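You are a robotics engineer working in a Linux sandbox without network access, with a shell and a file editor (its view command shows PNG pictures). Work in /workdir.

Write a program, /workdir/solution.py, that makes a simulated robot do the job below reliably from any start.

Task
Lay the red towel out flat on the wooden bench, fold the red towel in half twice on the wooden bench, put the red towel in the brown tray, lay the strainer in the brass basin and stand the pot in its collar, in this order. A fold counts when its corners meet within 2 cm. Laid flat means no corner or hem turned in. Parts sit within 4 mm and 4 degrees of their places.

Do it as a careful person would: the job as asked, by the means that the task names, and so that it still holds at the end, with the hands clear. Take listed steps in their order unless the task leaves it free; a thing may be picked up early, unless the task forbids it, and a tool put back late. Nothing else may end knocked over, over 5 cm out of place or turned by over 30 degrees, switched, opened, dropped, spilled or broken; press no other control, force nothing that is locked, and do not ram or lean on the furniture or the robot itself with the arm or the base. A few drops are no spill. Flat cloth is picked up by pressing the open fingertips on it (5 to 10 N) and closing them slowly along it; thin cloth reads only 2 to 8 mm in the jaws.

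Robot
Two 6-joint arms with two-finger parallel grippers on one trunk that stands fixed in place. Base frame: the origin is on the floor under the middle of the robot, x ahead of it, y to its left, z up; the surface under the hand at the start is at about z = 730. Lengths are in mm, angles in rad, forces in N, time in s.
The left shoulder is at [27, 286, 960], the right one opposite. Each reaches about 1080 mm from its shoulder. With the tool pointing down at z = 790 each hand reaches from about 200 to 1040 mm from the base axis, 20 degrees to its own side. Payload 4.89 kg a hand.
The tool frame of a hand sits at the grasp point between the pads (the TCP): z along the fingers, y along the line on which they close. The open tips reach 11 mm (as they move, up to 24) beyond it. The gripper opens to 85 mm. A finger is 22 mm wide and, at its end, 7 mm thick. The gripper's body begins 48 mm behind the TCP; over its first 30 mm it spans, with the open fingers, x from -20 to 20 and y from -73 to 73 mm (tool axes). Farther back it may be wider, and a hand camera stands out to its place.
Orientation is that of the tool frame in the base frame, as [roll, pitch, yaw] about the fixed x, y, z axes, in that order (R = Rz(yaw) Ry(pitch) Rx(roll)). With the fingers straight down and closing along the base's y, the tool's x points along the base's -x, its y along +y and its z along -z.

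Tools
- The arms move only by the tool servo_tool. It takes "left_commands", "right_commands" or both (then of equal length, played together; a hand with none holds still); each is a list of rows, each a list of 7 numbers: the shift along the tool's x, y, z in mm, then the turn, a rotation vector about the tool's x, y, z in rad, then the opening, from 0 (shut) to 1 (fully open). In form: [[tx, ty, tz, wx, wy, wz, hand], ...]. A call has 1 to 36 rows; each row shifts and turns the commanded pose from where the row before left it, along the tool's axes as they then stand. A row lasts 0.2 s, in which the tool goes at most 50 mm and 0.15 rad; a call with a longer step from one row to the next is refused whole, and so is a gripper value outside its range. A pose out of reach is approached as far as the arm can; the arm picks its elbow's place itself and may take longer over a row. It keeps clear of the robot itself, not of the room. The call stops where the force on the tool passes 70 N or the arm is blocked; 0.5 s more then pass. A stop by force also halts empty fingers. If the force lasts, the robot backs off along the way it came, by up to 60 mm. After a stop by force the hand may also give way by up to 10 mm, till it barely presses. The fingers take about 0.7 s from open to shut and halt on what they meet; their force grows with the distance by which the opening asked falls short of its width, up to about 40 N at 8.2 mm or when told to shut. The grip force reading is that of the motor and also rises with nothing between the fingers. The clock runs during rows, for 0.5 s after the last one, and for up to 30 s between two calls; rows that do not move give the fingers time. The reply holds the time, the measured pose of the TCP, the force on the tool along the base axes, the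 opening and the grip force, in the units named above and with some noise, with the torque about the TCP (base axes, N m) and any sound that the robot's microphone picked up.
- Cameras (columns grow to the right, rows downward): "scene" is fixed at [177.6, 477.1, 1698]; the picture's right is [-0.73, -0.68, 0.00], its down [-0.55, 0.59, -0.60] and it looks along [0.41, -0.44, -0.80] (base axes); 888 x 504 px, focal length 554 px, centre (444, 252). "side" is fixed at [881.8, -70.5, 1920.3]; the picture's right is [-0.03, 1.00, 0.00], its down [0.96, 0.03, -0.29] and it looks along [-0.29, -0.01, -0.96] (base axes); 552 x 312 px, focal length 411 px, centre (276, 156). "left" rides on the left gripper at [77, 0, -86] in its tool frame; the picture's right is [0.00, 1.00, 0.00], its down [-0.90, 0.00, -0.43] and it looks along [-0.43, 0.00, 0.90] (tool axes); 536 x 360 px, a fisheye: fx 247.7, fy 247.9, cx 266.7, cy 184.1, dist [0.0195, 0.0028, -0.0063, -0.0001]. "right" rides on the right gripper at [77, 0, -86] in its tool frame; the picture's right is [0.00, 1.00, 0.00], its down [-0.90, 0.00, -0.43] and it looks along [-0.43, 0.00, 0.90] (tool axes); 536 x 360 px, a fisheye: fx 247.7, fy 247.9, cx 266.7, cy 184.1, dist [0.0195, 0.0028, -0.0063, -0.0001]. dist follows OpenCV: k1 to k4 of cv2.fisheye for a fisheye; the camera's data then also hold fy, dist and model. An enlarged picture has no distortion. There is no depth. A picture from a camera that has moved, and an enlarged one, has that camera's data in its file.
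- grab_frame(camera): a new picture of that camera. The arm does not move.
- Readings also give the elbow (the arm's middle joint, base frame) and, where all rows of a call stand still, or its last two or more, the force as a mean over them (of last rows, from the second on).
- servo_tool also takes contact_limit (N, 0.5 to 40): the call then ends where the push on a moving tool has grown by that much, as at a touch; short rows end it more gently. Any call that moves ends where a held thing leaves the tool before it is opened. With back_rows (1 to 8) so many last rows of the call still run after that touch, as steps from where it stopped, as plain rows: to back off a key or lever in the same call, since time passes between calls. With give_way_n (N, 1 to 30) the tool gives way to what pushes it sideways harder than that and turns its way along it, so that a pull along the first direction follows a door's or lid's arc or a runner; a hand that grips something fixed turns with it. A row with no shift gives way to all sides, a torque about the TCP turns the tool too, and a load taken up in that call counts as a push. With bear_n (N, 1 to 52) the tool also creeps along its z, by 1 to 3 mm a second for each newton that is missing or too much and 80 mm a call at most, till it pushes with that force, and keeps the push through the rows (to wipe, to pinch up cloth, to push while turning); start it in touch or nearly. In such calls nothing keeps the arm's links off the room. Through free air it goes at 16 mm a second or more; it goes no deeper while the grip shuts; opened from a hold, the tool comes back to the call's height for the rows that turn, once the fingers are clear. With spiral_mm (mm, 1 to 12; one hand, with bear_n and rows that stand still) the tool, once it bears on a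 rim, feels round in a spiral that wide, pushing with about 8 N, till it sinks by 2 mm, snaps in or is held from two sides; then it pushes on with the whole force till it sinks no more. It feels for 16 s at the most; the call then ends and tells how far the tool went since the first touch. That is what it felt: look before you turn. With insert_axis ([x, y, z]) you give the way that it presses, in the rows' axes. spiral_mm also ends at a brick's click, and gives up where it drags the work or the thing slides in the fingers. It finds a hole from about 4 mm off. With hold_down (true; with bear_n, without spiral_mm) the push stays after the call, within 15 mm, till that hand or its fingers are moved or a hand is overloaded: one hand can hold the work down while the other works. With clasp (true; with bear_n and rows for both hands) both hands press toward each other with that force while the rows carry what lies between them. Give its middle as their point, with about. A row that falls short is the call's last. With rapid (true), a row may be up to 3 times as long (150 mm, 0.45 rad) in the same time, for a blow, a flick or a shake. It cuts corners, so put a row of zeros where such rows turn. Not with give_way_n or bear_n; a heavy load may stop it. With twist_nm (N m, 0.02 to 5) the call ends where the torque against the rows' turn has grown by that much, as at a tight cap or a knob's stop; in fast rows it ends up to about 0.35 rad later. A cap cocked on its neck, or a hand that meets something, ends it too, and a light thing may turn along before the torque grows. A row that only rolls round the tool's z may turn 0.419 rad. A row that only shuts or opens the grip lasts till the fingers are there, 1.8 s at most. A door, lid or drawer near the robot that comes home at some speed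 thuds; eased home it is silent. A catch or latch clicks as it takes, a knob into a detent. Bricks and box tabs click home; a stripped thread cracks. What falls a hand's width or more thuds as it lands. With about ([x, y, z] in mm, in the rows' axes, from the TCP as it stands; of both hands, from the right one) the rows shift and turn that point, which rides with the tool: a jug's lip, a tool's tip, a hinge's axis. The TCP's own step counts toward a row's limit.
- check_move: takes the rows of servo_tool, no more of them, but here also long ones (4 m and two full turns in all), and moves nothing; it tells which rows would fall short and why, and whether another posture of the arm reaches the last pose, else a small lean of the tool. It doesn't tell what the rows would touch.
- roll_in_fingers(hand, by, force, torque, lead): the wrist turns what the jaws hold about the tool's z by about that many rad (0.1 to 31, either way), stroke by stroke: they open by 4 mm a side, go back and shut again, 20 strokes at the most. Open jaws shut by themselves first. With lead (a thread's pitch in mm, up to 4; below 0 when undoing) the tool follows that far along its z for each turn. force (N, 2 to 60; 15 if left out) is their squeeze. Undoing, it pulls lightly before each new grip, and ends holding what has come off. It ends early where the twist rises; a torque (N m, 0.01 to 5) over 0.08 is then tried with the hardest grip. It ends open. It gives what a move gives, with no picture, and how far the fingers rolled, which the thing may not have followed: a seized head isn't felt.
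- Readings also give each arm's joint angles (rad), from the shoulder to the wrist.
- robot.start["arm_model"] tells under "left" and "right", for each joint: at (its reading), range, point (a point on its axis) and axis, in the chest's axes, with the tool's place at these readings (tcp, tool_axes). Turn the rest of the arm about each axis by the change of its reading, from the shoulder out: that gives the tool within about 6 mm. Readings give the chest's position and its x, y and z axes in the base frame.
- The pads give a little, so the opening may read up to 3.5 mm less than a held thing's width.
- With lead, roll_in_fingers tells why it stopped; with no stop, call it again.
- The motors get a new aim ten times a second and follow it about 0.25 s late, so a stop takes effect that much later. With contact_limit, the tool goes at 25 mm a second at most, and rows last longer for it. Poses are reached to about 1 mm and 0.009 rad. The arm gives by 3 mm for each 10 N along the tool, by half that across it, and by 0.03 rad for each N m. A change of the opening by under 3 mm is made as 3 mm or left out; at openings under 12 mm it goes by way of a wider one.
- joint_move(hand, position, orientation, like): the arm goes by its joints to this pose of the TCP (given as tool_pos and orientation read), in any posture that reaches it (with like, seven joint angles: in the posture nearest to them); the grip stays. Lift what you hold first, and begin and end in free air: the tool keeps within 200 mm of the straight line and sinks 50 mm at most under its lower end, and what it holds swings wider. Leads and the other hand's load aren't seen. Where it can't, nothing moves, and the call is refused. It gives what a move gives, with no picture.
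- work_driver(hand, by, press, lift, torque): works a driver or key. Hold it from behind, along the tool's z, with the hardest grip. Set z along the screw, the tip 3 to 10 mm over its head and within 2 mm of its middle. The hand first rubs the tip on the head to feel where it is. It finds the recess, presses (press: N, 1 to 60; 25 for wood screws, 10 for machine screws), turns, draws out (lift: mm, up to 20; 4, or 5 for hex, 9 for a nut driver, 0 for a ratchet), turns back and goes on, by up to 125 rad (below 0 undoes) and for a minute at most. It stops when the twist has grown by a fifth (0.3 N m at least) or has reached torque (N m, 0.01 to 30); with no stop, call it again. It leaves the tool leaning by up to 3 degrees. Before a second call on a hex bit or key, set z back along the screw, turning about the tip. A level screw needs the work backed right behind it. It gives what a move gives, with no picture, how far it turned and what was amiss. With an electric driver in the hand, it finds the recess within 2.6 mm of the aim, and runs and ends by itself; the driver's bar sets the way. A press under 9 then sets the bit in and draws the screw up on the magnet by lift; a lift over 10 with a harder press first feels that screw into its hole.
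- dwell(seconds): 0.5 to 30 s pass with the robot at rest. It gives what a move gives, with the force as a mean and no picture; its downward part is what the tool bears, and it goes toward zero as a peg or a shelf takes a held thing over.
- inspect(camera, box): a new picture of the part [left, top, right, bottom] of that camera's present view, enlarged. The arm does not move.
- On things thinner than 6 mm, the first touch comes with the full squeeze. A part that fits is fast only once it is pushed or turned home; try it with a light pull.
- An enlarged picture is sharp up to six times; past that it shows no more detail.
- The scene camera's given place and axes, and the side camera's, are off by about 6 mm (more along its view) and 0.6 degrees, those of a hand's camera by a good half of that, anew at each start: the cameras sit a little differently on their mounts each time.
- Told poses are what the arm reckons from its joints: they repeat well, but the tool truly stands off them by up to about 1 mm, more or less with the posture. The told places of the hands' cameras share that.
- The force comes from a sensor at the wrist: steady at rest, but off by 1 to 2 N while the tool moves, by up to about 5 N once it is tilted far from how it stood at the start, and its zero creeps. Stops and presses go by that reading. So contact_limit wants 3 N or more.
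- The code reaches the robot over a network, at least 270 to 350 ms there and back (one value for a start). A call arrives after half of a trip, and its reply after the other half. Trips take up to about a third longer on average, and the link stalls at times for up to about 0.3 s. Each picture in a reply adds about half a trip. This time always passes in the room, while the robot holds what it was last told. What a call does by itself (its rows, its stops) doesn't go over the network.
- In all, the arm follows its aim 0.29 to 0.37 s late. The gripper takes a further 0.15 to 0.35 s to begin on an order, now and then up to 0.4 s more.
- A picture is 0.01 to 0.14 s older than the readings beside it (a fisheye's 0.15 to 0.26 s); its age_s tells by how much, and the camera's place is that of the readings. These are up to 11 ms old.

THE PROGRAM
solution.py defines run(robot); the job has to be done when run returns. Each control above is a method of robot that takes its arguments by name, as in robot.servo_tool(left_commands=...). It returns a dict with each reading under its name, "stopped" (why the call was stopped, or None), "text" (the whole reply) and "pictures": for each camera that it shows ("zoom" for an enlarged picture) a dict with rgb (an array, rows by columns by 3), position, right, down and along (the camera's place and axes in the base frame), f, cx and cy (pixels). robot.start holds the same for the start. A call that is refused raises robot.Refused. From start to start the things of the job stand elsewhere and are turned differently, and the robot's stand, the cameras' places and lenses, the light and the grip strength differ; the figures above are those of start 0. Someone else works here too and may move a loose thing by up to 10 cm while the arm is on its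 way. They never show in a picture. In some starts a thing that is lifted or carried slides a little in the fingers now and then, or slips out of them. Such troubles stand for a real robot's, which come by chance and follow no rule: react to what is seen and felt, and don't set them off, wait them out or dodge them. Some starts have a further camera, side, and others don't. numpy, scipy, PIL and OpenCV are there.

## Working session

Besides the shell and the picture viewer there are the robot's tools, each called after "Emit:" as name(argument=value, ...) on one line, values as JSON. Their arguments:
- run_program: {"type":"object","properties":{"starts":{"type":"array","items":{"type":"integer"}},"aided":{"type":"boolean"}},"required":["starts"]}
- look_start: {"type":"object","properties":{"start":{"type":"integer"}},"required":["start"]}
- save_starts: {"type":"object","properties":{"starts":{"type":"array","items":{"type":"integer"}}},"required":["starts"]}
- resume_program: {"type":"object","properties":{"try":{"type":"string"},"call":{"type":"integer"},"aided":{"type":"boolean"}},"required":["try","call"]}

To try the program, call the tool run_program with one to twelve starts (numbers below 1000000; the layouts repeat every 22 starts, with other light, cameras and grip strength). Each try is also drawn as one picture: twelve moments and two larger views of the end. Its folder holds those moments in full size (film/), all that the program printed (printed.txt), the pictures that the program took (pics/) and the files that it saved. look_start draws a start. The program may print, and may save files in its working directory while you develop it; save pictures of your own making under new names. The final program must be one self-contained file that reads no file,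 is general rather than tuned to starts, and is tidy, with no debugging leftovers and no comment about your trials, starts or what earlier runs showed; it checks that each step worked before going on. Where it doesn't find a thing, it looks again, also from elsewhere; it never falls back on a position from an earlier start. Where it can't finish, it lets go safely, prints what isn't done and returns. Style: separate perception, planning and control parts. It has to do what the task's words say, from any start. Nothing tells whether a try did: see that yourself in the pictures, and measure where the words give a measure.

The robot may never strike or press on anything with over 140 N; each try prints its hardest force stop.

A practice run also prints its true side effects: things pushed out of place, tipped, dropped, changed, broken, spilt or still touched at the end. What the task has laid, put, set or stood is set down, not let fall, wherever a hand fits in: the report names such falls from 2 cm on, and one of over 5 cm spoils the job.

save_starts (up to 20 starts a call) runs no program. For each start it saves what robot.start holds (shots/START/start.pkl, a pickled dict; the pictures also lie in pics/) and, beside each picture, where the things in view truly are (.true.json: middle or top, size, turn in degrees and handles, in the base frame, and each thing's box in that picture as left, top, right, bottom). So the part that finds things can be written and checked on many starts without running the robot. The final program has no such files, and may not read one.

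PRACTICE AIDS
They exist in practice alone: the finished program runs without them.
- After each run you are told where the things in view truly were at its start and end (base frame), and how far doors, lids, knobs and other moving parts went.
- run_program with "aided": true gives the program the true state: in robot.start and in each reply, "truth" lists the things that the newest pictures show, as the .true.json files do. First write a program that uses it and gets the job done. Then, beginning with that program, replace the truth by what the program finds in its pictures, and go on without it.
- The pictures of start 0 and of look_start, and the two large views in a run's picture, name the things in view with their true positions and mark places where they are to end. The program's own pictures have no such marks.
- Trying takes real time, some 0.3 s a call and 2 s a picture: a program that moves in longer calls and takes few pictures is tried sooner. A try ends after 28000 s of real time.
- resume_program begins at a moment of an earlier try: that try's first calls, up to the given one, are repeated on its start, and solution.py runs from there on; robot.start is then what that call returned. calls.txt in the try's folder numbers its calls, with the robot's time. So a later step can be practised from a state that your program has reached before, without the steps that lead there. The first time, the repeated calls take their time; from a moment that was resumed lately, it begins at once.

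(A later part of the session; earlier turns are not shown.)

```bash
cd /workdir; cat dev/e80.py; cat dev/_o.py; cat dev/mk.sh
```

```text
def run(robot):
    arms = Arms(robot); eyes = Eyes(robot, arms)
    mk = lambda v: Pose(np.array(v[:2]), v[2], v[3], np.array(v[4:6]), 0.0)
    hand, held, end, way, middle = min(PLANS, key=lambda p: dist(mk(p[1]).tcp(), arms.reading[p[0] + '_tool_pos']))
    held, end, way, middle = mk(held), mk(end), np.array(way), np.array(middle); out = -perp(way)
    arms.aim[hand] = held
    def arc(aside, h, roll):
        goal = end.but(xy=end.xy + aside * out - (3 + (h * h - 484) / 380) * way, h=h); legs = []
        for share in np.linspace(0.05, 1, 20):
            pose = held.toward(goal, 0.3 - 0.3 * np.cos(np.pi * share) + 0.4 * share)
            lean = RimGrip.LEAN * np.clip(1.6 - 3.2 * share, -1, 1) * way
            legs.append(pose.but(h=pose.h + (135 - (h - 22) / 2) * np.sin(np.pi * share), lean=lean).tipped(-roll * share * out))
        return legs
    arms.go({'left': eye_pose(middle + [0, 50], 260, -2.6, 0.85, 0.4)})
    first, idx = 0, None
    for n, (name, aside, h, roll, over, keep) in enumerate(VARIANTS):
        A = arc(aside, h, roll); slid = A[-1].but(xy=A[-1].xy - (aside + over) * out)
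        last = end.but(h=22 + 8 * keep).tipped(-keep * out)
        arms.go(*({hand: p} for p in A[first:]), Leg({hand: slid}, step=8), Leg({hand: last}, step=6))
        SPY.tag = name; eyes.close_up('left', circle(middle + [0, 40], 120))
        K = corners() - [*end.xy, 730]; print(name, K.round().astype(int).T.tolist(), arms.opening(hand))
        if n < len(VARIANTS) - 1:
            first = 4; arms.go(*({hand: p} for p in arc(0, 22, 0)[:first - 1:-1]))
    arms.go(*letting_go(arms.poses([hand])))
    SPY.tag = 'end'; eyes.close_up('left', circle(middle + [0, 40], 120)); print('end', (corners() - [*end.xy, 730]).round().astype(int).T.tolist())
VARIANTS = [('A', 30, 48, 0, 0, 0), ('B', 30, 27, .6, 0, .6), ('C', 25, 48, 0, 14, 0), ('D', 25, 40, .5, 8, 0), ('E', 0, 22, 0, 0, 0), ('G', 30, 22, 0, 0, 0), ('H', 25, 42, .6, 8, .4)]
PLANS=[['right', [317.6036, -372.3998, 28.0, 0.0175, -0.0166, 0.9499, 0.0], [339.011, 9.9715, 22.0, -0.0559, -0.0531, -0.9485, 0.0], [0.0559, 0.9984], [360.0, -87.0]], ['right', [284.9452, -410.4542, 28.0, 0.0524, -0.0497, 0.9487, 0.0], [301.6262, -32.8779, 22.0, -0.0442, -0.0419, -0.9491, 0.0], [0.0441, 0.999], [327.0, -127.0]], ['right', [320.2559, -320.5259, 28.0, 0.0349, -0.0332, 0.9494, 0.0], [341.7695, 57.3568, 22.0, -0.0569, -0.054, -0.9485, 0.0], [0.0568, 0.9984], [361.0, -37.0]], ['right', [314.0733, -373.8988, 28.0, 0.0524, -0.0497, 0.9487, 0.0], [334.9695, 4.4233, 22.0, -0.0552, -0.0524, -0.9486, 0.0], [0.0551, 0.9985], [355.0, -90.0]], ['right', [269.1351, -306.079, 28.0, 0.0524, -0.0497, 0.9487, 0.0], [285.9722, 68.9133, 22.0, -0.0449, -0.0426, -0.949, 0.0], [0.0449, 0.999], [308.0, -25.0]], ['right', [369.3148, -398.213, 28.0, 0.0349, -0.0332, 0.9494, 0.0], [383.5078, -19.6543, 22.0, -0.0375, -0.0356, -0.9493, 0.0], [0.0375, 0.9993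], [408.0, -114.0]], ['right', [369.232, -395.8411, 28.0, 0.0349, -0.0332, 0.9494, 0.0], [384.4352, -14.3441, 22.0, -0.0398, -0.0378, -0.9492, 0.0], [0.0398, 0.9992], [410.0, -112.0]]]
#!/bin/bash
cd /workdir; cat src/*.py "$@" dev/debug.py > solution.py; python3 -m py_compile solution.py
```

```bash
cd /workdir; wc -l src/*; cat src/32_cloth.py src/50_towel.py
```

```text
  119 src/10_geometry.py
  105 src/20_maps.py
   68 src/21_bench.py
  245 src/22_towel.py
  168 src/24_brass.py
   93 src/30_reach.py
  312 src/32_cloth.py
   85 src/34_stack.py
  110 src/40_control.py
   32 src/42_eyes.py
   55 src/44_scene.py
  228 src/50_towel.py
  165 src/60_brass.py
   21 src/70_run.py
 1806 total
# ---------------------------------------------------------------------------
# Planning: the towel
# ---------------------------------------------------------------------------

TRAIL = 0.6
DIAGONAL = 425.0
ROOM = 55.0
STEPS = 40
TWO_PLIES = 1.85


@dataclass
class Leg:
    """A straight move of one or both hands, in rows of at most step mm, and no fewer than rows."""
    goals: dict
    step: float = 44.0
    rows: int = 1


def alter(poses, **changes):
    return {hand: pose.but(**changes) for hand, pose in poses.items()}


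@dataclass(frozen=True)
class Pinch:
    """One finger stands on the cloth, bite mm inward of xy; the other sweeps the edge up to it.
    A small bite stands a corner up between the fingers; a large one doubles it over and creases it."""
    xy: np.ndarray
    inward: np.ndarray
    bite: float = 34.0
    yaw: float = 0.0

    def turned(self, near):
        return replace(self, yaw=yaw_for(self.inward, near))

    def open(self, h):
        gap = self.bite + 15
        return Pose(self.xy + self.inward * (self.bite - gap / 2), h, self.yaw, gap=gap)

    def shut(self, h):
        return Pose(self.xy + self.inward * self.bite, h, self.yaw, gap=0.0)


def letting_go(poses):
    """Open the hands a little, without a leaning one's lower finger going down, and draw them back."""
    poses = {hand: pose.but(gap=24.0, h=pose.h + 10 * abs(pose.axes()[2, 1])) for hand, pose in poses.items()}
    return [Leg(poses, rows=3), Leg({hand: pose.backed(70) for hand, pose in poses.items()})]


def work_spot(bench, tray, parts):
    """Where both hands reach the open towel, well to the left of everything else."""
    taken = max(tray.xy[1] + tray.SIZE[1] / 2, *(part.xy[1] + part.radius + 55 for part in parts))
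    return np.array([max(bench.low[0] + 230, 580), min(max(taken + 295, 40), bench.high[1] - 255)])


def too_far_for_both(ends):
    return min(too_far('left', a.xy) + too_far('right', b.xy) for a, b in permutations(ends))


def best_hem(towel, tips):
    """The two tips most likely to be the ends of one hem, a long one if possible, or None."""
    ends = far_ends(tips)
    axis = ends[1].xy - ends[0].xy
    scores = {}
    for tip, other in permutations(tips, 2):
        a, b = tip.xy, other.xy
        if not 250 < dist(a, b) < 435 or too_far_for_both((tip, other)):
            continue
        band = np.linspace(a, b, 100)[:, None] + np.outer(np.arange(-25, 26, 2), perp(unit(b - a)))
        weave = towel.follows_weave(band, b - a)
        aside = abs((a - b) @ perp(unit(axis)))
        beside_diagonal = (np.linalg.norm(axis) > DIAGONAL and other in ends and aside > 125
                           and min(dist(a, end.xy) for end in ends) > 200)
        if beside_diagonal or (tip.cornerness > 0.35 and weave > 0.3):
            scores[tip, other] = (tip.cornerness + 0.7 * other.cornerness + 0.5 * weave + 0.5 * beside_diagonal
                                  - abs(dist(a, b) - LONG) / 300)
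    return max(scores, key=scores.get, default=None)


def far_ends(tips):
    return max(combinations(tips, 2), key=lambda pair: dist(pair[0].xy, pair[1].xy))


def fetching(towel, scene):
    """A pinch on the towel's face, as far as can be from the tray's rim and from the brass parts."""
    places = towel.view.xy[towel.view.morph(towel.mask, cv2.MORPH_ERODE, 15)]
    room = np.min([abs(scene.tray.clearance(places)), *(part.clearance(places) for part in scene.parts.values())], 0)
    return Pinch(places[np.argmax(np.minimum(room, 70) - places[:, 0] / 100)] - [12, 0], direction(0.0), 42.0).turned(-0.5)


def trail_path(hand, spot):
    """Hang the towel from one hand, away from the tray, and draw it out along the bench; its tail is then a corner."""
    start, end = (spot + [[80, -225], [-70, 245]])[::SIDE[hand]]
    way = unit(end - start)
    top = Pose(start, 520, 0.0, (0.0, -SIDE[hand]), 0.0)
    return [Leg({hand: top}), Leg({hand: top}, rows=2), Leg({hand: top.but(xy=start + 80 * way, h=440)}, step=30),
            Leg({hand: top.but(xy=end, h=12, lean=-TRAIL * way)}, step=35)]


class Spread:
    """Hang the towel between both hands before the bench, and draw it up over the edge, which wipes it smooth."""

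    def __init__(self, pinches, spot, middle):
        self.spot = spot
        turned_over = perp(unit(2 * middle - pinches[0].xy - pinches[1].xy))

        def cost(pair):
            left, right = (pinch.xy for pinch in pair)
            return (right - left) @ (0.2 * turned_over + [0, 1]) + 20 * (too_far('left', left) + too_far('right', right))

        given = dict(zip(HANDS, min(permutations(pinches), key=cost)))
        turn = wrap(np.pi / 2 - heading(given['left'].xy - given['right'].xy))
        self.pinches, self.hanging, self.landing = {}, {}, {}
        for hand, pinch in given.items():
            link = unit(given[OTHER[hand]].xy - pinch.xy)
            twist = turn + wrap(heading(facing(perp(link), pinch.inward)) - heading(pinch.inward))
            slant = -SIDE[hand] * np.clip(np.arcsin(pinch.inward @ link), 0, 1.0)
            yaw, xy = yaw_for(pinch.inward), spot + [120, 170 * SIDE[hand]]
            taking, self.hanging[hand], self.landing[hand] = untwisted(hand, [
                Pose(pinch.xy, 0.0, yaw), Pose(xy - [350, 0], 330, yaw + twist, (0.0, 0.8 * slant), 0.0),
                Pose(xy, 0.0, yaw + twist - slant, -TRAIL * direction(-slant), 0.0)])
            self.pinches[hand] = replace(pinch, yaw=taking.yaw)

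    def both(self, poses, x, h, span):
        return {hand: pose.but(xy=np.array([x, self.spot[1] + SIDE[hand] * span / 2]), h=h) for hand, pose in poses.items()}

    def raised(self):
        span = dist(*(pinch.shut(0).xy for pinch in self.pinches.values()))
        return Leg(self.both(self.hanging, self.spot[0] - 60, 340, max(span - 30, 200)))

    def stretched(self):
        return Leg(self.both(self.hanging, self.spot[0] - 60, 340, 525), step=4)

    def laying(self, span, edge):
        drop = np.clip(LONG * SHORT / (span + 55) - 30, 260, 385)
        end = max(self.spot[0] + drop / 2 - 15, edge + drop + 50)

        def at(x, h, lean):
            return self.both({hand: pose.tipped((-lean, 0.0)) for hand, pose in self.hanging.items()}, x, h, span)

        return [Leg(at(self.spot[0] - 100, drop + 30, 0.0)), Leg(at(edge - 45, drop + 30, 0.3), step=35),
                Leg(at(edge - 45, drop + 30, 0.3), rows=2), Leg(at(edge - 45, 75, 0.3)), Leg(at(edge + 40, 35, TRAIL), step=20),
                Leg(at(end - 30, 28, TRAIL), step=30), Leg(self.both(self.landing, end, 10, span), step=20)]


@dataclass
class Stroke:
    """One finger stands on the cloth, inside mm inward of xy; the other slides outward as the hand opens.
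    This sweeps out a flap that lies on top, and smooths a crease. rise is the slope by which it goes more lightly."""
    xy: np.ndarray
    outward: np.ndarray
    inside: float = 55.0
    rise: float = 0.0
    LENGTH = 76.0

    def ends(self):
        return self.xy + np.outer([-self.inside, self.LENGTH - self.inside], self.outward)

    def legs(self, hand):
        yaw = yaw_for(self.outward, easy_yaw(hand, self.xy))

        def at(gap, h):
            half = gap / 2 + 7
            lean = max(0.35 / half + half / 4000, self.rise)
            return {hand: Pose(self.xy + self.outward * (gap / 2 - self.inside), h + half * lean, yaw, self.outward * lean, gap)}

        return [Leg(at(0, 45), rows=4), Leg(at(0, 12)), Leg(at(0, -1), step=6),
                *(Leg(at(gap, -1)) for gap in np.linspace(14, self.LENGTH, 10)), Leg(at(self.LENGTH, -1)), Leg(at(self.LENGTH, 45))]


def hem_to_turn(sheet, scene):
    """Pinches at the ends of the hem by which an open towel is best laid down anew."""
    corners = list(map(sheet.flap_at, sheet.CORNERS))

    def cost(k):
        ends = corners[k - 1], corners[k]
        hindered = too_far_for_both(ends) + sum(max(0, ROOM - scene.room(end.xy)) for end in ends)
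        return sum(3 * max(end.depth, 10) + end.xy[0] / 100 for end in ends) + 45 * (k % 2 == 0) + 20 * hindered

    best = min(range(4), key=cost)
    return [Pinch(end.xy, unit(unit(np.sign(sheet.axes @ (sheet.towel.middle - end.xy)) @ sheet.axes) - 0.3 * end.outward))
            for end in (corners[best - 1], corners[best])]


@dataclass(frozen=True)
class Ridge:
    """Both fingers draw the cloth in alike, so that it rises to a ridge at xy."""
    xy: np.ndarray
    yaw: float

    def open(self, h):
        return Pose(self.xy, h, self.yaw, gap=38.0)

    def shut(self, h):
        return Pose(self.xy, h, self.yaw, gap=0.0)


class FirstFold:
    """Lift the towel by the ends of its long middle line, let the halves hang together before the bench and draw
    them up over its edge. The strip's right end stays on the tray's corner, where a finger can get under it."""
    ALONG = direction(np.pi / 2 - 0.06)
    WAY = -perp(ALONG)

    def __init__(self, towel, bench, tray):
        right, left = middle_line(towel, 0)
        along = unit(left - right)
        self.pinches = {hand: Ridge(xy - 18 * SIDE[hand] * along, yaw_for(perp(along), -0.5 * SIDE[hand]))
                        for hand, xy in zip(HANDS, (left, right))}
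        on_tray = tray.place([4, 126])
        self.ends = {'right': on_tray, 'left': on_tray + (dist(left, right) - 36) * self.ALONG}
        self.middle = on_tray + 180 * self.ALONG - 55 * self.WAY
        self.edge = on_tray[0] - bench.low[0]

    def before_end(self, by, h, lean=TRAIL):
        return {hand: Pose(self.ends[hand] - by * self.WAY, h + (hand == 'right') * Tray.RIM,
                           yaw_for(self.WAY, pinch.yaw), -lean * self.WAY, 0.0) for hand, pinch in self.pinches.items()}

    def before_edge(self, h, lean):
        x = self.ends['right'][0] - self.edge - 30
        return {hand: pose.but(xy=np.array([x, pose.xy[1]]), h=h) for hand, pose in self.before_end(0, 0, lean).items()}

    def legs(self):
        return [Leg({hand: pinch.shut(175) for hand, pinch in self.pinches.items()}, step=20),
                Leg(self.before_edge(180, 0.3), step=25), Leg(self.before_edge(180, 0.3), rows=3),
                Leg(self.before_edge(75, 0.3), step=25)]

    def laid(self):
        return [Leg(self.before_end(self.edge - 40, 35), step=15), Leg(self.before_end(20, 20), step=18),
                Leg(self.before_end(0, 12), step=10)]


class RimGrip:
    """A hand that leans out of the tray toward its left rim, to take flat what overhangs there as far as x, y."""
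    LEAN, LOW = 0.95, Tray.FLOOR + 8

    def __init__(self, tray, x, y):
        self.tray, self.x, self.under = tray, x, min(y + 13, 132)
        self.held = self.jaws(self.under + 6, 28, 0.0)

    def jaws(self, y, h, gap=36.0, lean=LEAN):
        """The hand, placed by the tip of its lower pad."""
        xy = self.tray.place([self.x, y + gap / 2 * np.cos(lean)])
        return Pose(xy, h + gap / 2 * np.sin(lean), self.tray.yaw, lean * self.tray.axes()[1], gap)

    def ready(self, hand):
        return Leg({hand: self.jaws(75, self.LOW)}, step=8)

    def taking(self, hand):
        return [Leg({hand: self.jaws(self.under, self.LOW)}, step=10), Leg({hand: self.jaws(self.under + 3, 21)}, step=4),
                Leg({hand: self.held}, rows=6), Leg({hand: self.held}, rows=4)]


class SecondFold:
    """Take the strip's raised end flat between the fingers, by its corners, and lay these on the other two."""

    def __init__(self, strip, tray):
        across, along = strip.axes()
        right, left = strip.ends(tray.place([-59, 130]), along)
        right = strip.view.raised(right, Tray.RIM)
        self.grip = RimGrip(tray, -79, tray.local(right)[1])
        self.held, self.way = self.grip.held, unit(along - 0.013 * across)
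        self.possible = 95 < tray.local(right)[1] < 127 and 5 < (strip.middle - self.held.xy) @ across < 55
        travel = (left + right - 2 * self.held.xy) @ self.way
        self.end = Pose(self.held.xy + travel * self.way, 22, yaw_for(self.way), -RimGrip.LEAN * self.way, 0.0)
        self.middle = strip.middle + 100 * self.way
        self.hand = min(HANDS, key=lambda hand: max(stretch(hand, pose) for pose in (self.held, self.end)))

    def taking(self):
        return [Leg({self.hand: self.grip.jaws(70, 100)}), Leg({self.hand: self.grip.jaws(75, 24)}, step=30),
                self.grip.ready(self.hand), *self.grip.taking(self.hand)]

    def turning(self):
        """An arc that ends to one side of the goal; the last bit then draws the upper half out smooth."""
        aside, legs = self.end.but(xy=self.end.xy - 30 * perp(self.way) - 3 * self.way), []
        for share in np.linspace(0.05, 1, 20):
            pose = self.held.toward(aside, 0.3 - 0.3 * np.cos(np.pi * share) + 0.4 * share)
            lean = RimGrip.LEAN * np.clip(1.6 - 3.2 * share, -1, 1) * self.way
            legs.append(Leg({self.hand: pose.but(h=pose.h + 135 * np.sin(np.pi * share), lean=lean)}))
        return [*legs, Leg({self.hand: self.end}, step=8)]


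class Stowing:
    """A pinch on the spine holds the upper plies alone. So the left fingertips keep the plies together while the
    spine is brought onto the rim; there all of it is taken flat and drawn into the tray."""
    LEAN = 0.7

    def __init__(self, packet, tray):
        across, way = packet.axes()
        spine, tail = packet.ends(packet.middle - 5 * across, way)
        self.pinch, self.grip = Pinch(spine, way, 34.0).turned(0.0), RimGrip(tray, -5, 111)
        self.raised = self.pinch.shut(14).but(lean=self.LEAN * way)
        self.pressing = Pose(tail - 42 * way, 4.0, self.pinch.yaw, -self.LEAN * way, 0.0)

    def behind(self, y, h=35):
        """The left hand on the tail, when the pinched place is at this y of the tray and this high."""
        back = np.sqrt(dist(self.raised.xy, self.pressing.xy) ** 2 - h ** 2)
        return {'left': self.grip.jaws(y + back, self.pressing.h, 0.0, -self.LEAN)}

    def onto_rim(self):
        jaws = self.grip.jaws
        return [Leg({'right': self.raised, 'left': self.pressing.backed(120)}),
                Leg({'left': self.pressing.but(h=30)}, step=30), Leg({'left': self.pressing}, step=6),
                *(Leg({'right': jaws(y, h, 0.0), **self.behind(y, h)}, step) for y, h, step in ((215, 56, 15), (120, 54, 15), (110, 32, 8))),
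                Leg({'right': jaws(110, 32)}, rows=5), Leg({'right': jaws(85, 24)}, step=5), self.grip.ready('right'),
                Leg(self.behind(150), step=6), *self.grip.taking('right'),
                Leg(alter(self.behind(150), h=60))]

    def into_tray(self):
        return [Leg({'right': self.grip.jaws(y, h, 0.0, lean)}, step)
                for y, h, lean, step in ((80, 36, RimGrip.LEAN, 15), (-10, 36, 0.6, 15), (-70, 36, 0.4, 15), (-88, 15, 0.4, 10))]


# ---------------------------------------------------------------------------
# The job: the towel
# ---------------------------------------------------------------------------

class TowelWork:
    """folds: how many folds the towel has; rounds: how often folding was begun; turns: how often a smoothed towel was
    not flat; spreads: tries to open it since it last hung from one hand; misses: grips in a row that caught nothing."""

    def __init__(self, arms, eyes, scene):
        self.arms, self.eyes, self.scene, self.bench = arms, eyes, scene, scene.bench
        self.spot = self.last_held = self.last_seen = work_spot(scene.bench, scene.tray, scene.parts.values())
        self.parked = {'left': Pose(self.spot + [-60, 470], 250), 'right': Pose(self.bench.low + [280, 200], 280)}
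        self.folds = self.rounds = self.turns = self.spreads = self.misses = 0
        self.calibrated = False

    def hand_for(self, xy):
        return 'right' if stretch('left', Pose(xy, 0.0)) > 770 or xy[1] < self.spot[1] - 250 else 'left'

    def look_at(self, xy, yaw=0.0, aside=0.0, hand=None):
        hand = hand or ('left' if xy[1] > self.spot[1] - 200 else 'right')
        self.arms.go({**self.parked, hand: eye_pose(xy + [0, aside], 500 - abs(aside) / 3, yaw)})
        return find_towel(self.eyes.close_up(hand, circle(xy, 330)), self.bench, self.scene.tray)

    def look(self):
        towel = self.look_at(self.last_seen) or self.look_at(self.scene.find_towel().middle)
        for yaw in (0.0, np.pi / 2, -np.pi / 2):
            if towel and not towel.whole:
                towel = self.look_at((towel.outline.min(0) + towel.outline.max(0)) / 2, yaw)
        if not towel:
            raise Trouble('the towel is not in sight')
        return towel

    def calibrate(self, towel):
        """Seen from one place with the hand turned half round, the towel shifts by twice the camera's error."""
        first, second = (self.look_at(towel.middle, yaw, hand='left') for yaw in (-np.pi / 2, np.pi / 2))
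        if first and second and first.whole and second.whole:
            self.eyes.shift('left', (first.middle - second.middle) / 2)
            self.calibrated = True

    def let_go(self, hands):
        if hands:
            self.arms.go(*letting_go(self.arms.poses(hands)))

    def set_down(self, hands):
        """Bring to the work spot whatever these hands hold up."""
        poses = self.arms.poses(hands)
        if any(pose.h > 20 and self.arms.holds(hand, 0.6) for hand, pose in poses.items()):
            shift = self.spot - np.mean([pose.xy for pose in poses.values()], 0)
            raised = {hand: pose.but(h=max(pose.h, 280), gap=0.0) for hand, pose in poses.items()}
            over = {hand: pose.but(xy=pose.xy + shift) for hand, pose in raised.items()}
            self.arms.go({**self.parked, **raised}, over, alter(over, h=35))
            self.last_seen = self.spot

    def recover(self):
        self.arms.settle()
        shut = [hand for hand in HANDS if self.arms.opening(hand) < 15]
        with suppress(Trouble):
            self.set_down(shut)
        with suppress(Trouble):
            self.let_go([hand for hand, pose in self.arms.poses().items() if hand in shut or pose.h < 60])

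    def take(self, pinches):
        arms = self.arms
        above = {hand: pinch.open(110) for hand, pinch in pinches.items()}
        arms.go({**self.parked, **above})
        down = arms.press(above, min(12 + 5 * self.misses, 24))
        arms.go(down, Leg({hand: pinch.shut(down[hand].h) for hand, pinch in pinches.items()}, rows=10),
                {hand: pinch.shut(down[hand].h + 9) for hand, pinch in pinches.items()})
        self.check_grip(*pinches)

    def check_grip(self, *hands):
        if not all(0.6 < self.arms.opening(hand) < 14 for hand in hands):
            self.misses += 1
            raise Trouble('the cloth was not caught')
        self.misses = 0

    def trail(self, pinch, lift):
        hand = self.hand_for(pinch.xy)
        self.take({hand: pinch})
        self.arms.go({hand: pinch.shut(lift)}, *trail_path(hand, np.minimum(self.spot, self.bench.high - 310)))
        self.last_held, self.last_seen, self.spreads = self.arms.pose(hand).xy, self.spot, 0
        self.let_go([hand])

    def span(self):
        return dist(*(pose.xy for pose in self.arms.poses().values()))

    def spread(self, towel, pinches, slack):
        """Lay the towel down from these two pinches; with slack between them, draw it taut first."""
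        arms, plan = self.arms, Spread(pinches, self.spot, towel.middle)
        self.take(plan.pinches)
        arms.go(alter(arms.poses(), h=90))
        if slack:
            arms.go(plan.raised())
            arms.go(plan.stretched(), contact_limit=4)
            self.check_grip(*HANDS)
        arms.go(*plan.laying(self.span() + (-10 if slack else 12), self.bench.low[0]))
        self.last_held, self.last_seen = self.spot + [150, 0], self.spot
        self.let_go(HANDS)

    def unfold(self, towel):
        tips = [tip for tip in towel.tips if self.scene.room(tip.xy) > 45 and not too_far(self.hand_for(tip.xy), tip.xy)]
        if len(tips) < 2 or self.misses > 2:
            self.scene.find_parts(BASIN, STRAINER, POT)
            return self.trail(fetching(towel, self.scene), 430)
        pinches = {tip: Pinch(tip.xy, tip.inward, 42.0 if self.misses or tip.cornerness < 0.35 else 34.0) for tip in tips}
        hem, ends = best_hem(towel, tips), far_ends(tips)
        if self.spreads < 3 and (hem or dist(ends[0].xy, ends[1].xy) > DIAGONAL):
            self.spreads += 1
            return self.spread(towel, [pinches[tip] for tip in hem or ends], slack=True)
        tip = max(tips, key=lambda tip: dist(tip.xy, self.last_held) + 150 * max(0, tip.cornerness - 0.15))
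        return self.trail(pinches[tip].turned(0.0), 120)

    def stroke(self, strokes):
        """Make those of the strokes for which there is room."""
        strokes = [stroke for stroke in strokes if self.scene.clearance(stroke.ends()).min() > 35]
        for hand in HANDS:
            legs = [leg for stroke in strokes if self.hand_for(stroke.xy) == hand for leg in stroke.legs(hand)]
            if legs:
                self.arms.go({**self.parked, **alter(legs[0].goals, h=100)}, *legs)

    def smooth(self, strokes):
        self.stroke(strokes)
        sheet = read_sheet(self.look())
        if not sheet:
            raise Trouble('the towel lies open no more')
        return sheet

    def sweep(self, sheet):
        """Sweep out the flaps on top for as long as that helps."""
        for margin in (18, 26, 18, 26):
            before, flaps = sheet, sorted(sheet.flaps_on_top()[:6], key=lambda flap: flap.xy[0])
            if flaps and sheet.worst < 50:
                sheet = self.smooth([Stroke(flap.xy, flap.outward, max(flap.depth, 22) + margin) for flap in flaps])
            if before.missing - sheet.missing <= 0.3 * sum(flap.depth for flap in flaps):
                break
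        return sheet

    def corner_faults(self, towel):
        """How high each corner stands and how far it is drawn in, by a close-up from the left and one from the right."""
        juts = []
        for aside in (180, -180):
            self.arms.go({**self.parked, 'left': eye_pose(towel.middle + [0, aside], 420)})
            juts.append([corner_jut(self.eyes.close_up('left', circle(corner - 50 * outward, 80)),
                                    self.bench, self.scene.tray, corner, outward)
                         for corner, outward in zip(towel.corners(), towel.diagonals())])
        return np.diff(juts, axis=0)[0] / towel.diagonals()[:, 1] * 420 / 360, -np.mean(juts, 0)

    def flatten(self, sheet):
        """Smooth the open towel. Returns it as it then lies, and whether that is flat and in place for folding."""
        sheet, leeway = self.sweep(sheet), min(self.turns, 5)
        if sheet.worst > 24 or abs(sheet.axes[1][1]) < 0.95 or dist(sheet.towel.middle, self.spot) > 70:
            return sheet, False
        sheet = self.smooth(list(map(Stroke, sheet.towel.corners(), sheet.towel.diagonals())))
        flat = sheet.worst < 10 + leeway and all(np.max(self.corner_faults(sheet.towel), 1) < 8 + leeway)
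        self.turns = 0 if flat else self.turns + 1
        return sheet, flat

    def fold_once(self, towel):
        self.scene.find_tray()
        plan = FirstFold(towel, self.bench, self.scene.tray)
        self.take(plan.pinches)
        self.arms.go(*plan.legs(), *plan.laid())
        self.folds, self.rounds, self.last_seen = 1, self.rounds + 1, plan.middle
        self.let_go(HANDS)

    def fold_again(self, strip):
        plan, self.folds = SecondFold(strip, self.scene.tray), 0
        if not plan.possible:
            raise Trouble('the end of the strip does not lie on the rim')
        self.arms.go({OTHER[plan.hand]: self.parked[OTHER[plan.hand]]}, *plan.taking())
        self.arms.go(*plan.turning())
        both_plies, self.last_seen = self.arms.holds(plan.hand, TWO_PLIES - self.leeway() / 8), plan.middle
        self.let_go([plan.hand])
        if both_plies and is_folded(packet := self.look(), 2, self.leeway()):
            self.folds = 2
            self.stroke([Stroke(packet.corners()[1], packet.diagonals()[1], 58, rise=0.025)])

    def leeway(self):
        """By how many mm more a fold may be off, after earlier ones were undone."""
        return min(1.5 * (self.rounds - 1), 6)

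    def stow(self, packet):
        plan = Stowing(packet, self.scene.find_tray())
        self.take({'right': plan.pinch})
        self.arms.go(*plan.onto_rim())
        self.check_grip('right')
        self.arms.go({'left': self.parked['left']}, *plan.into_tray())
        self.last_seen = self.scene.tray.xy
        self.let_go(['right'])
        self.scene.find_tray()

    def step(self):
        """Look at the towel and do the next thing that it needs. Returns whether it lies folded in the tray."""
        if not self.calibrated:
            self.calibrate(self.look())
        towel = self.look()
        clearance = self.scene.tray.clearance(towel.outline)
        if self.folds and not is_folded(towel, self.folds, self.leeway() + 6 * (clearance.min() < 0)):
            self.folds = 0
        if self.folds == 2:
            if clearance.max() < 0:
                return True
            if clearance.min() > 40:
                self.stow(towel)
            else:
                self.folds = 0
        elif self.folds:
            self.fold_again(towel)
        elif sheet := read_sheet(towel):
            sheet, flat = self.flatten(sheet)
            if flat:
                self.fold_once(sheet.towel)
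            else:
                self.spread(sheet.towel, hem_to_turn(sheet, self.scene), slack=False)
        else:
            self.unfold(towel)
        return False

    def do(self):
        for _ in range(STEPS):
            try:
                if self.step():
                    return
            except Trouble:
                self.recover()
        raise Trouble('the towel would not go as it should')
```

```bash
cd /workdir; tail -5 solution.py | cut -c1-200; grep -n "VARIANTS" solution.py | cut -c1-200; cat src/22_towel.py
```

```text
    K = np.array(SPY.truth.get('red towel', {}).get('own_corners', np.zeros((4, 3))))
    SPY.say('-- corner_heights', r[0].round(1).tolist(), [int(K[np.argmin(np.linalg.norm(K[:, :2]-c, axis=1)), 2]-730) for c in towel.corners()], r[1].round(1).tolist(), towel.corners().round().tolist
TowelWork.corner_faults = _heights
_logged('is_folded', lambda r, t, n, l: (n, r, t.size().round(), round(t.share, 3), round(Checks(t, 1).disorder(), 3)))
_logged('read_sheet', lambda r, t: (round(t.share, 2), r and [(int(f.depth), int(np.degrees(heading(f.outward))), 'T' * any(f is g for g in r.flaps_on_top())) for f in r.flaps]))
1823:    for n, (name, aside, h, roll, over, keep) in enumerate(VARIANTS):
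1829:        if n < len(VARIANTS) - 1:
1833:VARIANTS = [('A', 30, 48, 0, 0, 0), ('B', 30, 27, .6, 0, .6), ('C', 25, 48, 0, 14, 0), ('D', 25, 40, .5, 8, 0), ('E', 0, 22, 0, 0, 0), ('G', 30, 22, 0, 0, 0), ('H', 25, 42, .6, 8, .4)]
# ---------------------------------------------------------------------------
# Perception: the towel
# ---------------------------------------------------------------------------

def towel_mask(view, bench, tray):
    """The red checks and the pale stripes round them, or None where there are none."""
    light, red, yellow = view.wood()
    checks = view.morph(view.seen & (view.red > red + 0.42) & (view.yellow < yellow - 0.17), cv2.MORPH_OPEN, 2)
    stripes = view.morph(checks, cv2.MORPH_CLOSE, 12) & ~checks
    if checks.sum() * view.res ** 2 < 1000 or not stripes.any():
        return None
    unlike_wood = yellow - view.yellow + 0.3 * np.maximum(view.red - red - 0.1, 0)
    mask = (unlike_wood > 0.6 * np.median(unlike_wood[stripes])) & view.seen
    # Glare on the bench and the tray's floor are pale too, but less pink, and the floor is darker than the cloth by it.
    glow, pink = view.light + view.red - light - red, view.red - view.yellow - red + yellow
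    cloth_glow = view.blur(glow * checks, 20) / (view.blur(checks, 20) + 1e-6)
    by_pink = view.morph(view.morph(pink > 0.18, cv2.MORPH_CLOSE, 8), cv2.MORPH_DILATE, 3)
    off_wood = (tray.clearance(view.xy) < 5) | (view.xy[..., 0] < bench.low[0] + 8)
    mask &= np.where(off_wood, (glow > cloth_glow - 0.14) | (pink > 0.33), (glow > -1.2) & by_pink)
    mask = checks | (mask & view.morph(checks, cv2.MORPH_DILATE, 24))
    mask = view.morph(view.morph(mask, cv2.MORPH_OPEN, 1), cv2.MORPH_CLOSE, 3)
    labels, count = ndimage.label(view.morph(ndimage.binary_fill_holes(mask), cv2.MORPH_OPEN, 2))
    return labels == 1 + np.argmax(ndimage.sum(checks, labels, range(1, count + 1)))


@dataclass(eq=False)
class Tip:
    """A point of the outline that juts out. hems: how well each of its sides follows the weave."""
    index: int
    xy: np.ndarray
    sides: np.ndarray
    hems: np.ndarray

    @property
    def inward(self):
        return unit(self.sides.sum(0))

    @property
    def angle(self):
        return float(np.arccos(np.clip(self.sides[0] @ self.sides[1], -1, 1)))

    @property
    def cornerness(self):
        return float(self.hems.mean() * np.exp(-((self.angle - np.pi / 2) / 0.45) ** 2))


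class Towel:
    """The towel as seen from above. The outline has a point for each mm."""

    def __init__(self, view, mask):
        self.view, self.mask = view, mask
        self.share = mask.sum() * view.res ** 2 / (LONG * SHORT)
        self.middle = view.xy[mask].mean(0)
        self.whole = not (mask & ~ndimage.binary_erosion(view.seen, iterations=3, border_value=1)).any()
        rings = cv2.findContours(mask.astype(np.uint8), cv2.RETR_EXTERNAL, cv2.CHAIN_APPROX_NONE)[0]
        ring = ndimage.gaussian_filter1d(view.place(max(rings, key=len)[:, 0, ::-1]), 1.5, axis=0, mode='wrap')
        ring = np.vstack([ring, ring[:1]])
        run = np.r_[0, np.cumsum(np.linalg.norm(np.diff(ring, axis=0), axis=1))]
        self.outline = np.stack([np.interp(np.arange(0, run[-1]), run, axis) for axis in ring.T], 1)
        along_x, along_y = np.gradient(view.red)
        slope = (along_x + 1j * along_y) * view.morph(mask, cv2.MORPH_ERODE, 3)
        self.contrast = np.abs(slope) ** 2
        self.weave = self.contrast * np.exp(4j * np.angle(slope))
        self.tips = self.find_tips()

    def follows_weave(self, points, way):
        """1 where the checks at these points run along way or across it, -1 where on the bias."""
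        weave = self.view.sample(self.weave, points).sum() / (self.view.sample(self.contrast, points).sum() + 1e-9)
        return float((weave * np.exp(-4j * heading(way))).real)

    def axes(self):
        """The two ways in which the checks run, the one nearer to x first."""
        return direction(np.angle(self.weave.sum()) / 4 + np.array([0, np.pi / 2]))

    def size(self):
        return np.ptp(np.percentile(self.outline @ self.axes().T, [4, 96], axis=0), axis=0)

    def diagonals(self):
        """The ways out to the four corners of an oblong outline."""
        return unit(np.array(list(product((-1, 1), repeat=2))) @ self.axes())

    def corners(self):
        reach = self.diagonals() @ self.outline.T
        weights = np.exp(2 * (reach - reach.max(-1, keepdims=True)))
        return weights @ self.outline / weights.sum(-1, keepdims=True)

    def ends(self, xy, way):
        """Where the line through xy along way enters the outline, and where it leaves it."""
        near = self.outline[abs((self.outline - xy) @ perp(way)) < 25]
        beyond = (near - self.middle) @ way > 0
        if min(beyond.sum(), (~beyond).sum()) < 30:
            raise Trouble('the towel does not lie where it was laid')
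        return [xy + way * np.median((side - xy) @ way) for side in (near[~beyond], near[beyond])]

    def find_tips(self):
        ring = self.outline @ [1, 1j]
        bend = np.mean([np.angle((np.roll(ring, -k) - ring) * np.conj(ring - np.roll(ring, k))) for k in (12, 28)], 0)
        tips = []
        for index in np.flatnonzero((bend == ndimage.maximum_filter1d(bend, 41, mode='wrap')) & (bend > 0.5)):
            sides, hems = [], []
            for sign in (-1, 1):
                points = self.outline[(index + sign * np.arange(5, 40)) % len(ring)]
                way = unit(points[-8:].mean(0) - points[:8].mean(0))
                sides.append(way)
                hems.append(self.follows_weave(points[:, None] + np.outer(np.arange(4, 18), sign * perp(way)), way))
            tips.append(Tip(index, self.outline[index], np.array(sides), np.array(hems)))
        return tips


class Checks:
    """The grid of checks that fits the towel's upper face; it may bend like a polynomial of this degree."""
    PITCH = 33.5

    def __init__(self, towel, degree):
        self.towel, view = towel, towel.view
        self.xy, self.red, body, self.inner = (layer[::3, ::3] for layer in (
            view.xy, view.red, *(view.morph(towel.mask, cv2.MORPH_ERODE, rim) for rim in (3, 1 + 7 * degree))))
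        self.counts, self.strength = map(np.array, zip(*(self.count(way, degree) for way in towel.axes())))
        redness = np.cos(2 * np.pi * self.counts).min(0)
        checks, stripes = body & (redness > 0.45), body & (redness < -0.45)
        is_red = self.red > (np.median(self.red[checks]) + np.percentile(self.red[stripes], 70)) / 2
        self.sure, self.amiss = checks | stripes, (checks & ~is_red) | (stripes & is_red)

    def count(self, way, degree):
        """The running number of checks along way, and how strongly the picture shows them."""
        inner, turn = self.inner, 2j * np.pi
        red = (self.red - self.red[inner].mean()) * inner
        x, y = np.moveaxis((self.xy - self.towel.middle) / 200, -1, 0)
        warps = np.stack([x ** i * y ** j for i in range(degree + 1) for j in range(degree + 1 - i)][1:], -1)
        count = self.xy @ way / self.PITCH
        wave = ndimage.gaussian_filter(red * np.exp(-turn * count), 5) * inner
        steps = np.concatenate([(np.roll(wave, 1, axis) * wave.conj())[inner] for axis in (0, 1)])
        terms = np.concatenate([(np.roll(warps, 1, axis) - warps)[inner] for axis in (0, 1)])
        fit = np.linalg.lstsq(terms * abs(steps)[:, None], np.angle(steps) * abs(steps), rcond=None)[0]
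        count += warps @ fit / (2 * np.pi)
        wave = red * np.exp(-turn * count)
        ripple = np.angle(ndimage.gaussian_filter(wave, 7) / wave.sum()) if degree > 1 else 0
        return count + (np.angle(wave.sum()) + ripple) / (2 * np.pi), abs(wave.sum()) / abs(red).sum()

    def at(self, xy):
        view = self.towel.view
        return np.array([view.sample(counts, view.low + (xy - view.low) / 3) for counts in self.counts])

    def disorder(self, xy=(0, 0), radius=np.inf):
        """The share of the face, within radius of xy, that breaks the grid: another layer shows there."""
        near = np.linalg.norm(self.xy - xy, axis=-1) < radius
        return self.amiss[near].sum() / (self.sure[near].sum() + 1)


@dataclass
class Flap:
    """A place of the outline beyond which depth mm of cloth are missing: turned in, over or under."""
    xy: np.ndarray
    outward: np.ndarray
    depth: float


class Sheet:
    """A towel that lies mostly open. Counting its checks tells which part of the cloth each outline point is."""
    CHECKS = np.array([8.82, 12.32])
    HEM_PHASE = np.array([0.28, 0.19])
    SIZE = CHECKS * Checks.PITCH
    CORNERS = SIZE * [[0, 0], [0, 1], [1, 1], [1, 0]]

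    def __init__(self, towel):
        self.towel, self.checks = towel, Checks(towel, 3)
        counts = self.checks.at(towel.outline)
        short_first = np.argsort(np.ptp(counts, axis=1))
        self.axes = towel.axes()[short_first]
        self.cloth = Checks.PITCH * np.stack(list(map(self.from_hem, counts[short_first], self.CHECKS, self.HEM_PHASE)), 1)
        self.regular = self.checks.strength.min() > 0.33 and all(np.ptp(self.cloth, axis=0) < self.SIZE + 35)
        self.flaps = self.find_flaps()
        self.missing = sum(flap.depth for flap in self.flaps)
        self.worst = max((flap.depth for flap in self.flaps), default=0.0)

    @staticmethod
    def from_hem(counts, total, phase):
        """The counts from the place where the first hem must be, whichever way round the pattern lies."""
        hems = (np.floor(counts.min()) + np.arange(-5, 4)[:, None] + [phase, -(phase + total) % 1]).reshape(-1, 1)
        beyond = np.maximum(hems - counts, counts - hems - total)
        on_hem = np.maximum((abs(beyond) < 0.07).sum(1) - 60, 0)
        off_centre = abs(hems[:, 0] + total / 2 - counts.mean())
        return counts - hems[np.argmax(on_hem - (beyond > 0.12).sum(1) - off_centre)]

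    def flap_at(self, place):
        """The cloth that is missing between the outline and this place on the towel's rim."""
        nearest = np.argmin(np.linalg.norm(self.cloth - place, axis=1))
        depth = -cv2.pointPolygonTest(self.cloth.astype(np.float32), tuple(map(float, place)), True)
        normal = np.trunc(2.001 * (place / self.SIZE - 0.5))
        outward = unit(max(depth, 0) * unit(place - self.cloth[nearest]) + 6 * normal)
        rounding = np.interp(np.linalg.norm(self.CORNERS - place, axis=1).min(), [0, 25], [5, 0])
        return Flap(self.towel.outline[nearest], outward @ self.axes, depth - rounding)

    def find_flaps(self):
        rim = np.vstack([np.linspace(self.CORNERS[k - 1], self.CORNERS[k], 30, endpoint=False) for k in range(4)])
        flaps = []
        for flap in sorted(map(self.flap_at, rim), key=lambda flap: -flap.depth):
            if flap.depth > 7.5 and all(dist(flap.xy, other.xy) > max(45, other.depth) for other in flaps):
                flaps.append(flap)
        return flaps

    def flaps_on_top(self):
        """Those that may lie on top: at the far hem, by which it was held, only those that break the grid of checks."""
        return [flap for flap in self.flaps
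                if flap.outward[0] < 0.3 or self.checks.disorder(flap.xy, flap.depth + 12) > 0.06]


def read_sheet(towel):
    sheet = Sheet(towel) if towel.share > 0.72 else None
    return sheet if sheet and sheet.regular else None


def middle_line(towel, axis):
    """The two ends of the line that has as many checks before it as behind it, along this axis of the towel."""
    counts = Checks(towel, 2).at(towel.outline)
    counts -= np.percentile(counts, [10, 90], axis=1).mean(0)[:, None]
    return towel.outline[[np.argmin(abs(counts[axis]) + (side * counts[1 - axis] < 0)) for side in (-1, 1)]]


def is_folded(towel, times, leeway):
    """Whether the towel has the size that so many folds give it, and one even layer on top."""
    excess = np.sort(towel.size()) * [1, times / 2] - Sheet.SIZE / 2
    return (all(abs(excess) < 11.5 + leeway) and towel.share * 2 ** times > 0.9
            and Checks(towel, 1).disorder() < 0.025 + leeway / 400)


def towel_in(view, bench, tray):
    mask = towel_mask(view, bench, tray) if view.seen.any() else None
    return None if mask is None else Towel(view, mask)


def find_towel(picture, bench, tray, res=1.0):
    return towel_in(Map(picture, bench.low - [45, 0], bench.high - 3, res), bench, tray)


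def corner_jut(picture, bench, tray, corner, outward):
    """How far a close-up shows this corner beyond the place where its two hems would meet; 0 without both hems."""
    patch = towel_in(Map(picture, np.maximum(corner - 130, bench.low), np.minimum(corner + 130, bench.high), res=0.5), bench, tray)
    outline = patch.outline - corner if patch else np.zeros((0, 2))
    away = np.linalg.norm(outline, axis=1)
    hems = [outline[(abs(away - 75) < 25) & (outline @ normal > -25)] @ normal
            for normal in direction(heading(outward) + np.array([-1, 1]) * np.pi / 4)]
    return (outline @ outward).max() - sum(map(np.median, hems)) / np.sqrt(2) if all(map(len, hems)) else 0.0
```

Emit:
resume_program(try="122_start274", call=127, aided=true)

```text
start 274: the program ran to its end; ended at 401 s after 5 calls; force stops 0; side effects: gamchha is still touched; picture: runs/123_start274/film.png
truly, at the start (base frame, mm): red towel middle [560.0, 224.0, 750.0], its own corners [[678.0, 197.0, 731.0], [531.0, 227.0, 731.0], [512.0, 123.0, 731.0], [642.0, 304.0, 731.0]], 23% lying open; wooden bench top [678.0, -170.0, 730.0], turned 90.0 degrees; towel tray top [404.0, -455.0, 735.0], turned -88.0 degrees; brass basin middle [641.0, -263.0, 754.0], turned -62.0 degrees; brass strainer middle [698.0, -571.0, 744.0], turned 106.0 degrees; brass water pot middle [798.0, -407.0, 783.0], turned 74.0 degrees; brown tray middle [404.0, -455.0, 741.0], turned -88.0 degrees; reed mat middle [678.0, -435.0, 732.0], turned -90.0 degrees
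truly, at the end (base frame, mm): red towel middle [363.0, -41.0, 751.0], its own corners [[295.0, 75.0, 740.0], [331.0, 23.0, 818.0], [320.0, 22.0, 836.0], [294.0, 72.0, 739.0]], 26% lying open; wooden bench top [678.0, -170.0, 730.0], turned 90.0 degrees; towel tray top [404.0, -455.0, 735.0], turned -88.0 degrees; brass basin middle [641.0, -263.0, 754.0], turned -62.0 degrees; brass strainer middle [698.0, -571.0, 744.0], turned 106.0 degrees; brass water pot middle [798.0, -407.0, 783.0], turned 74.0 degrees
EXC Trouble('a pose was out of reach')
```

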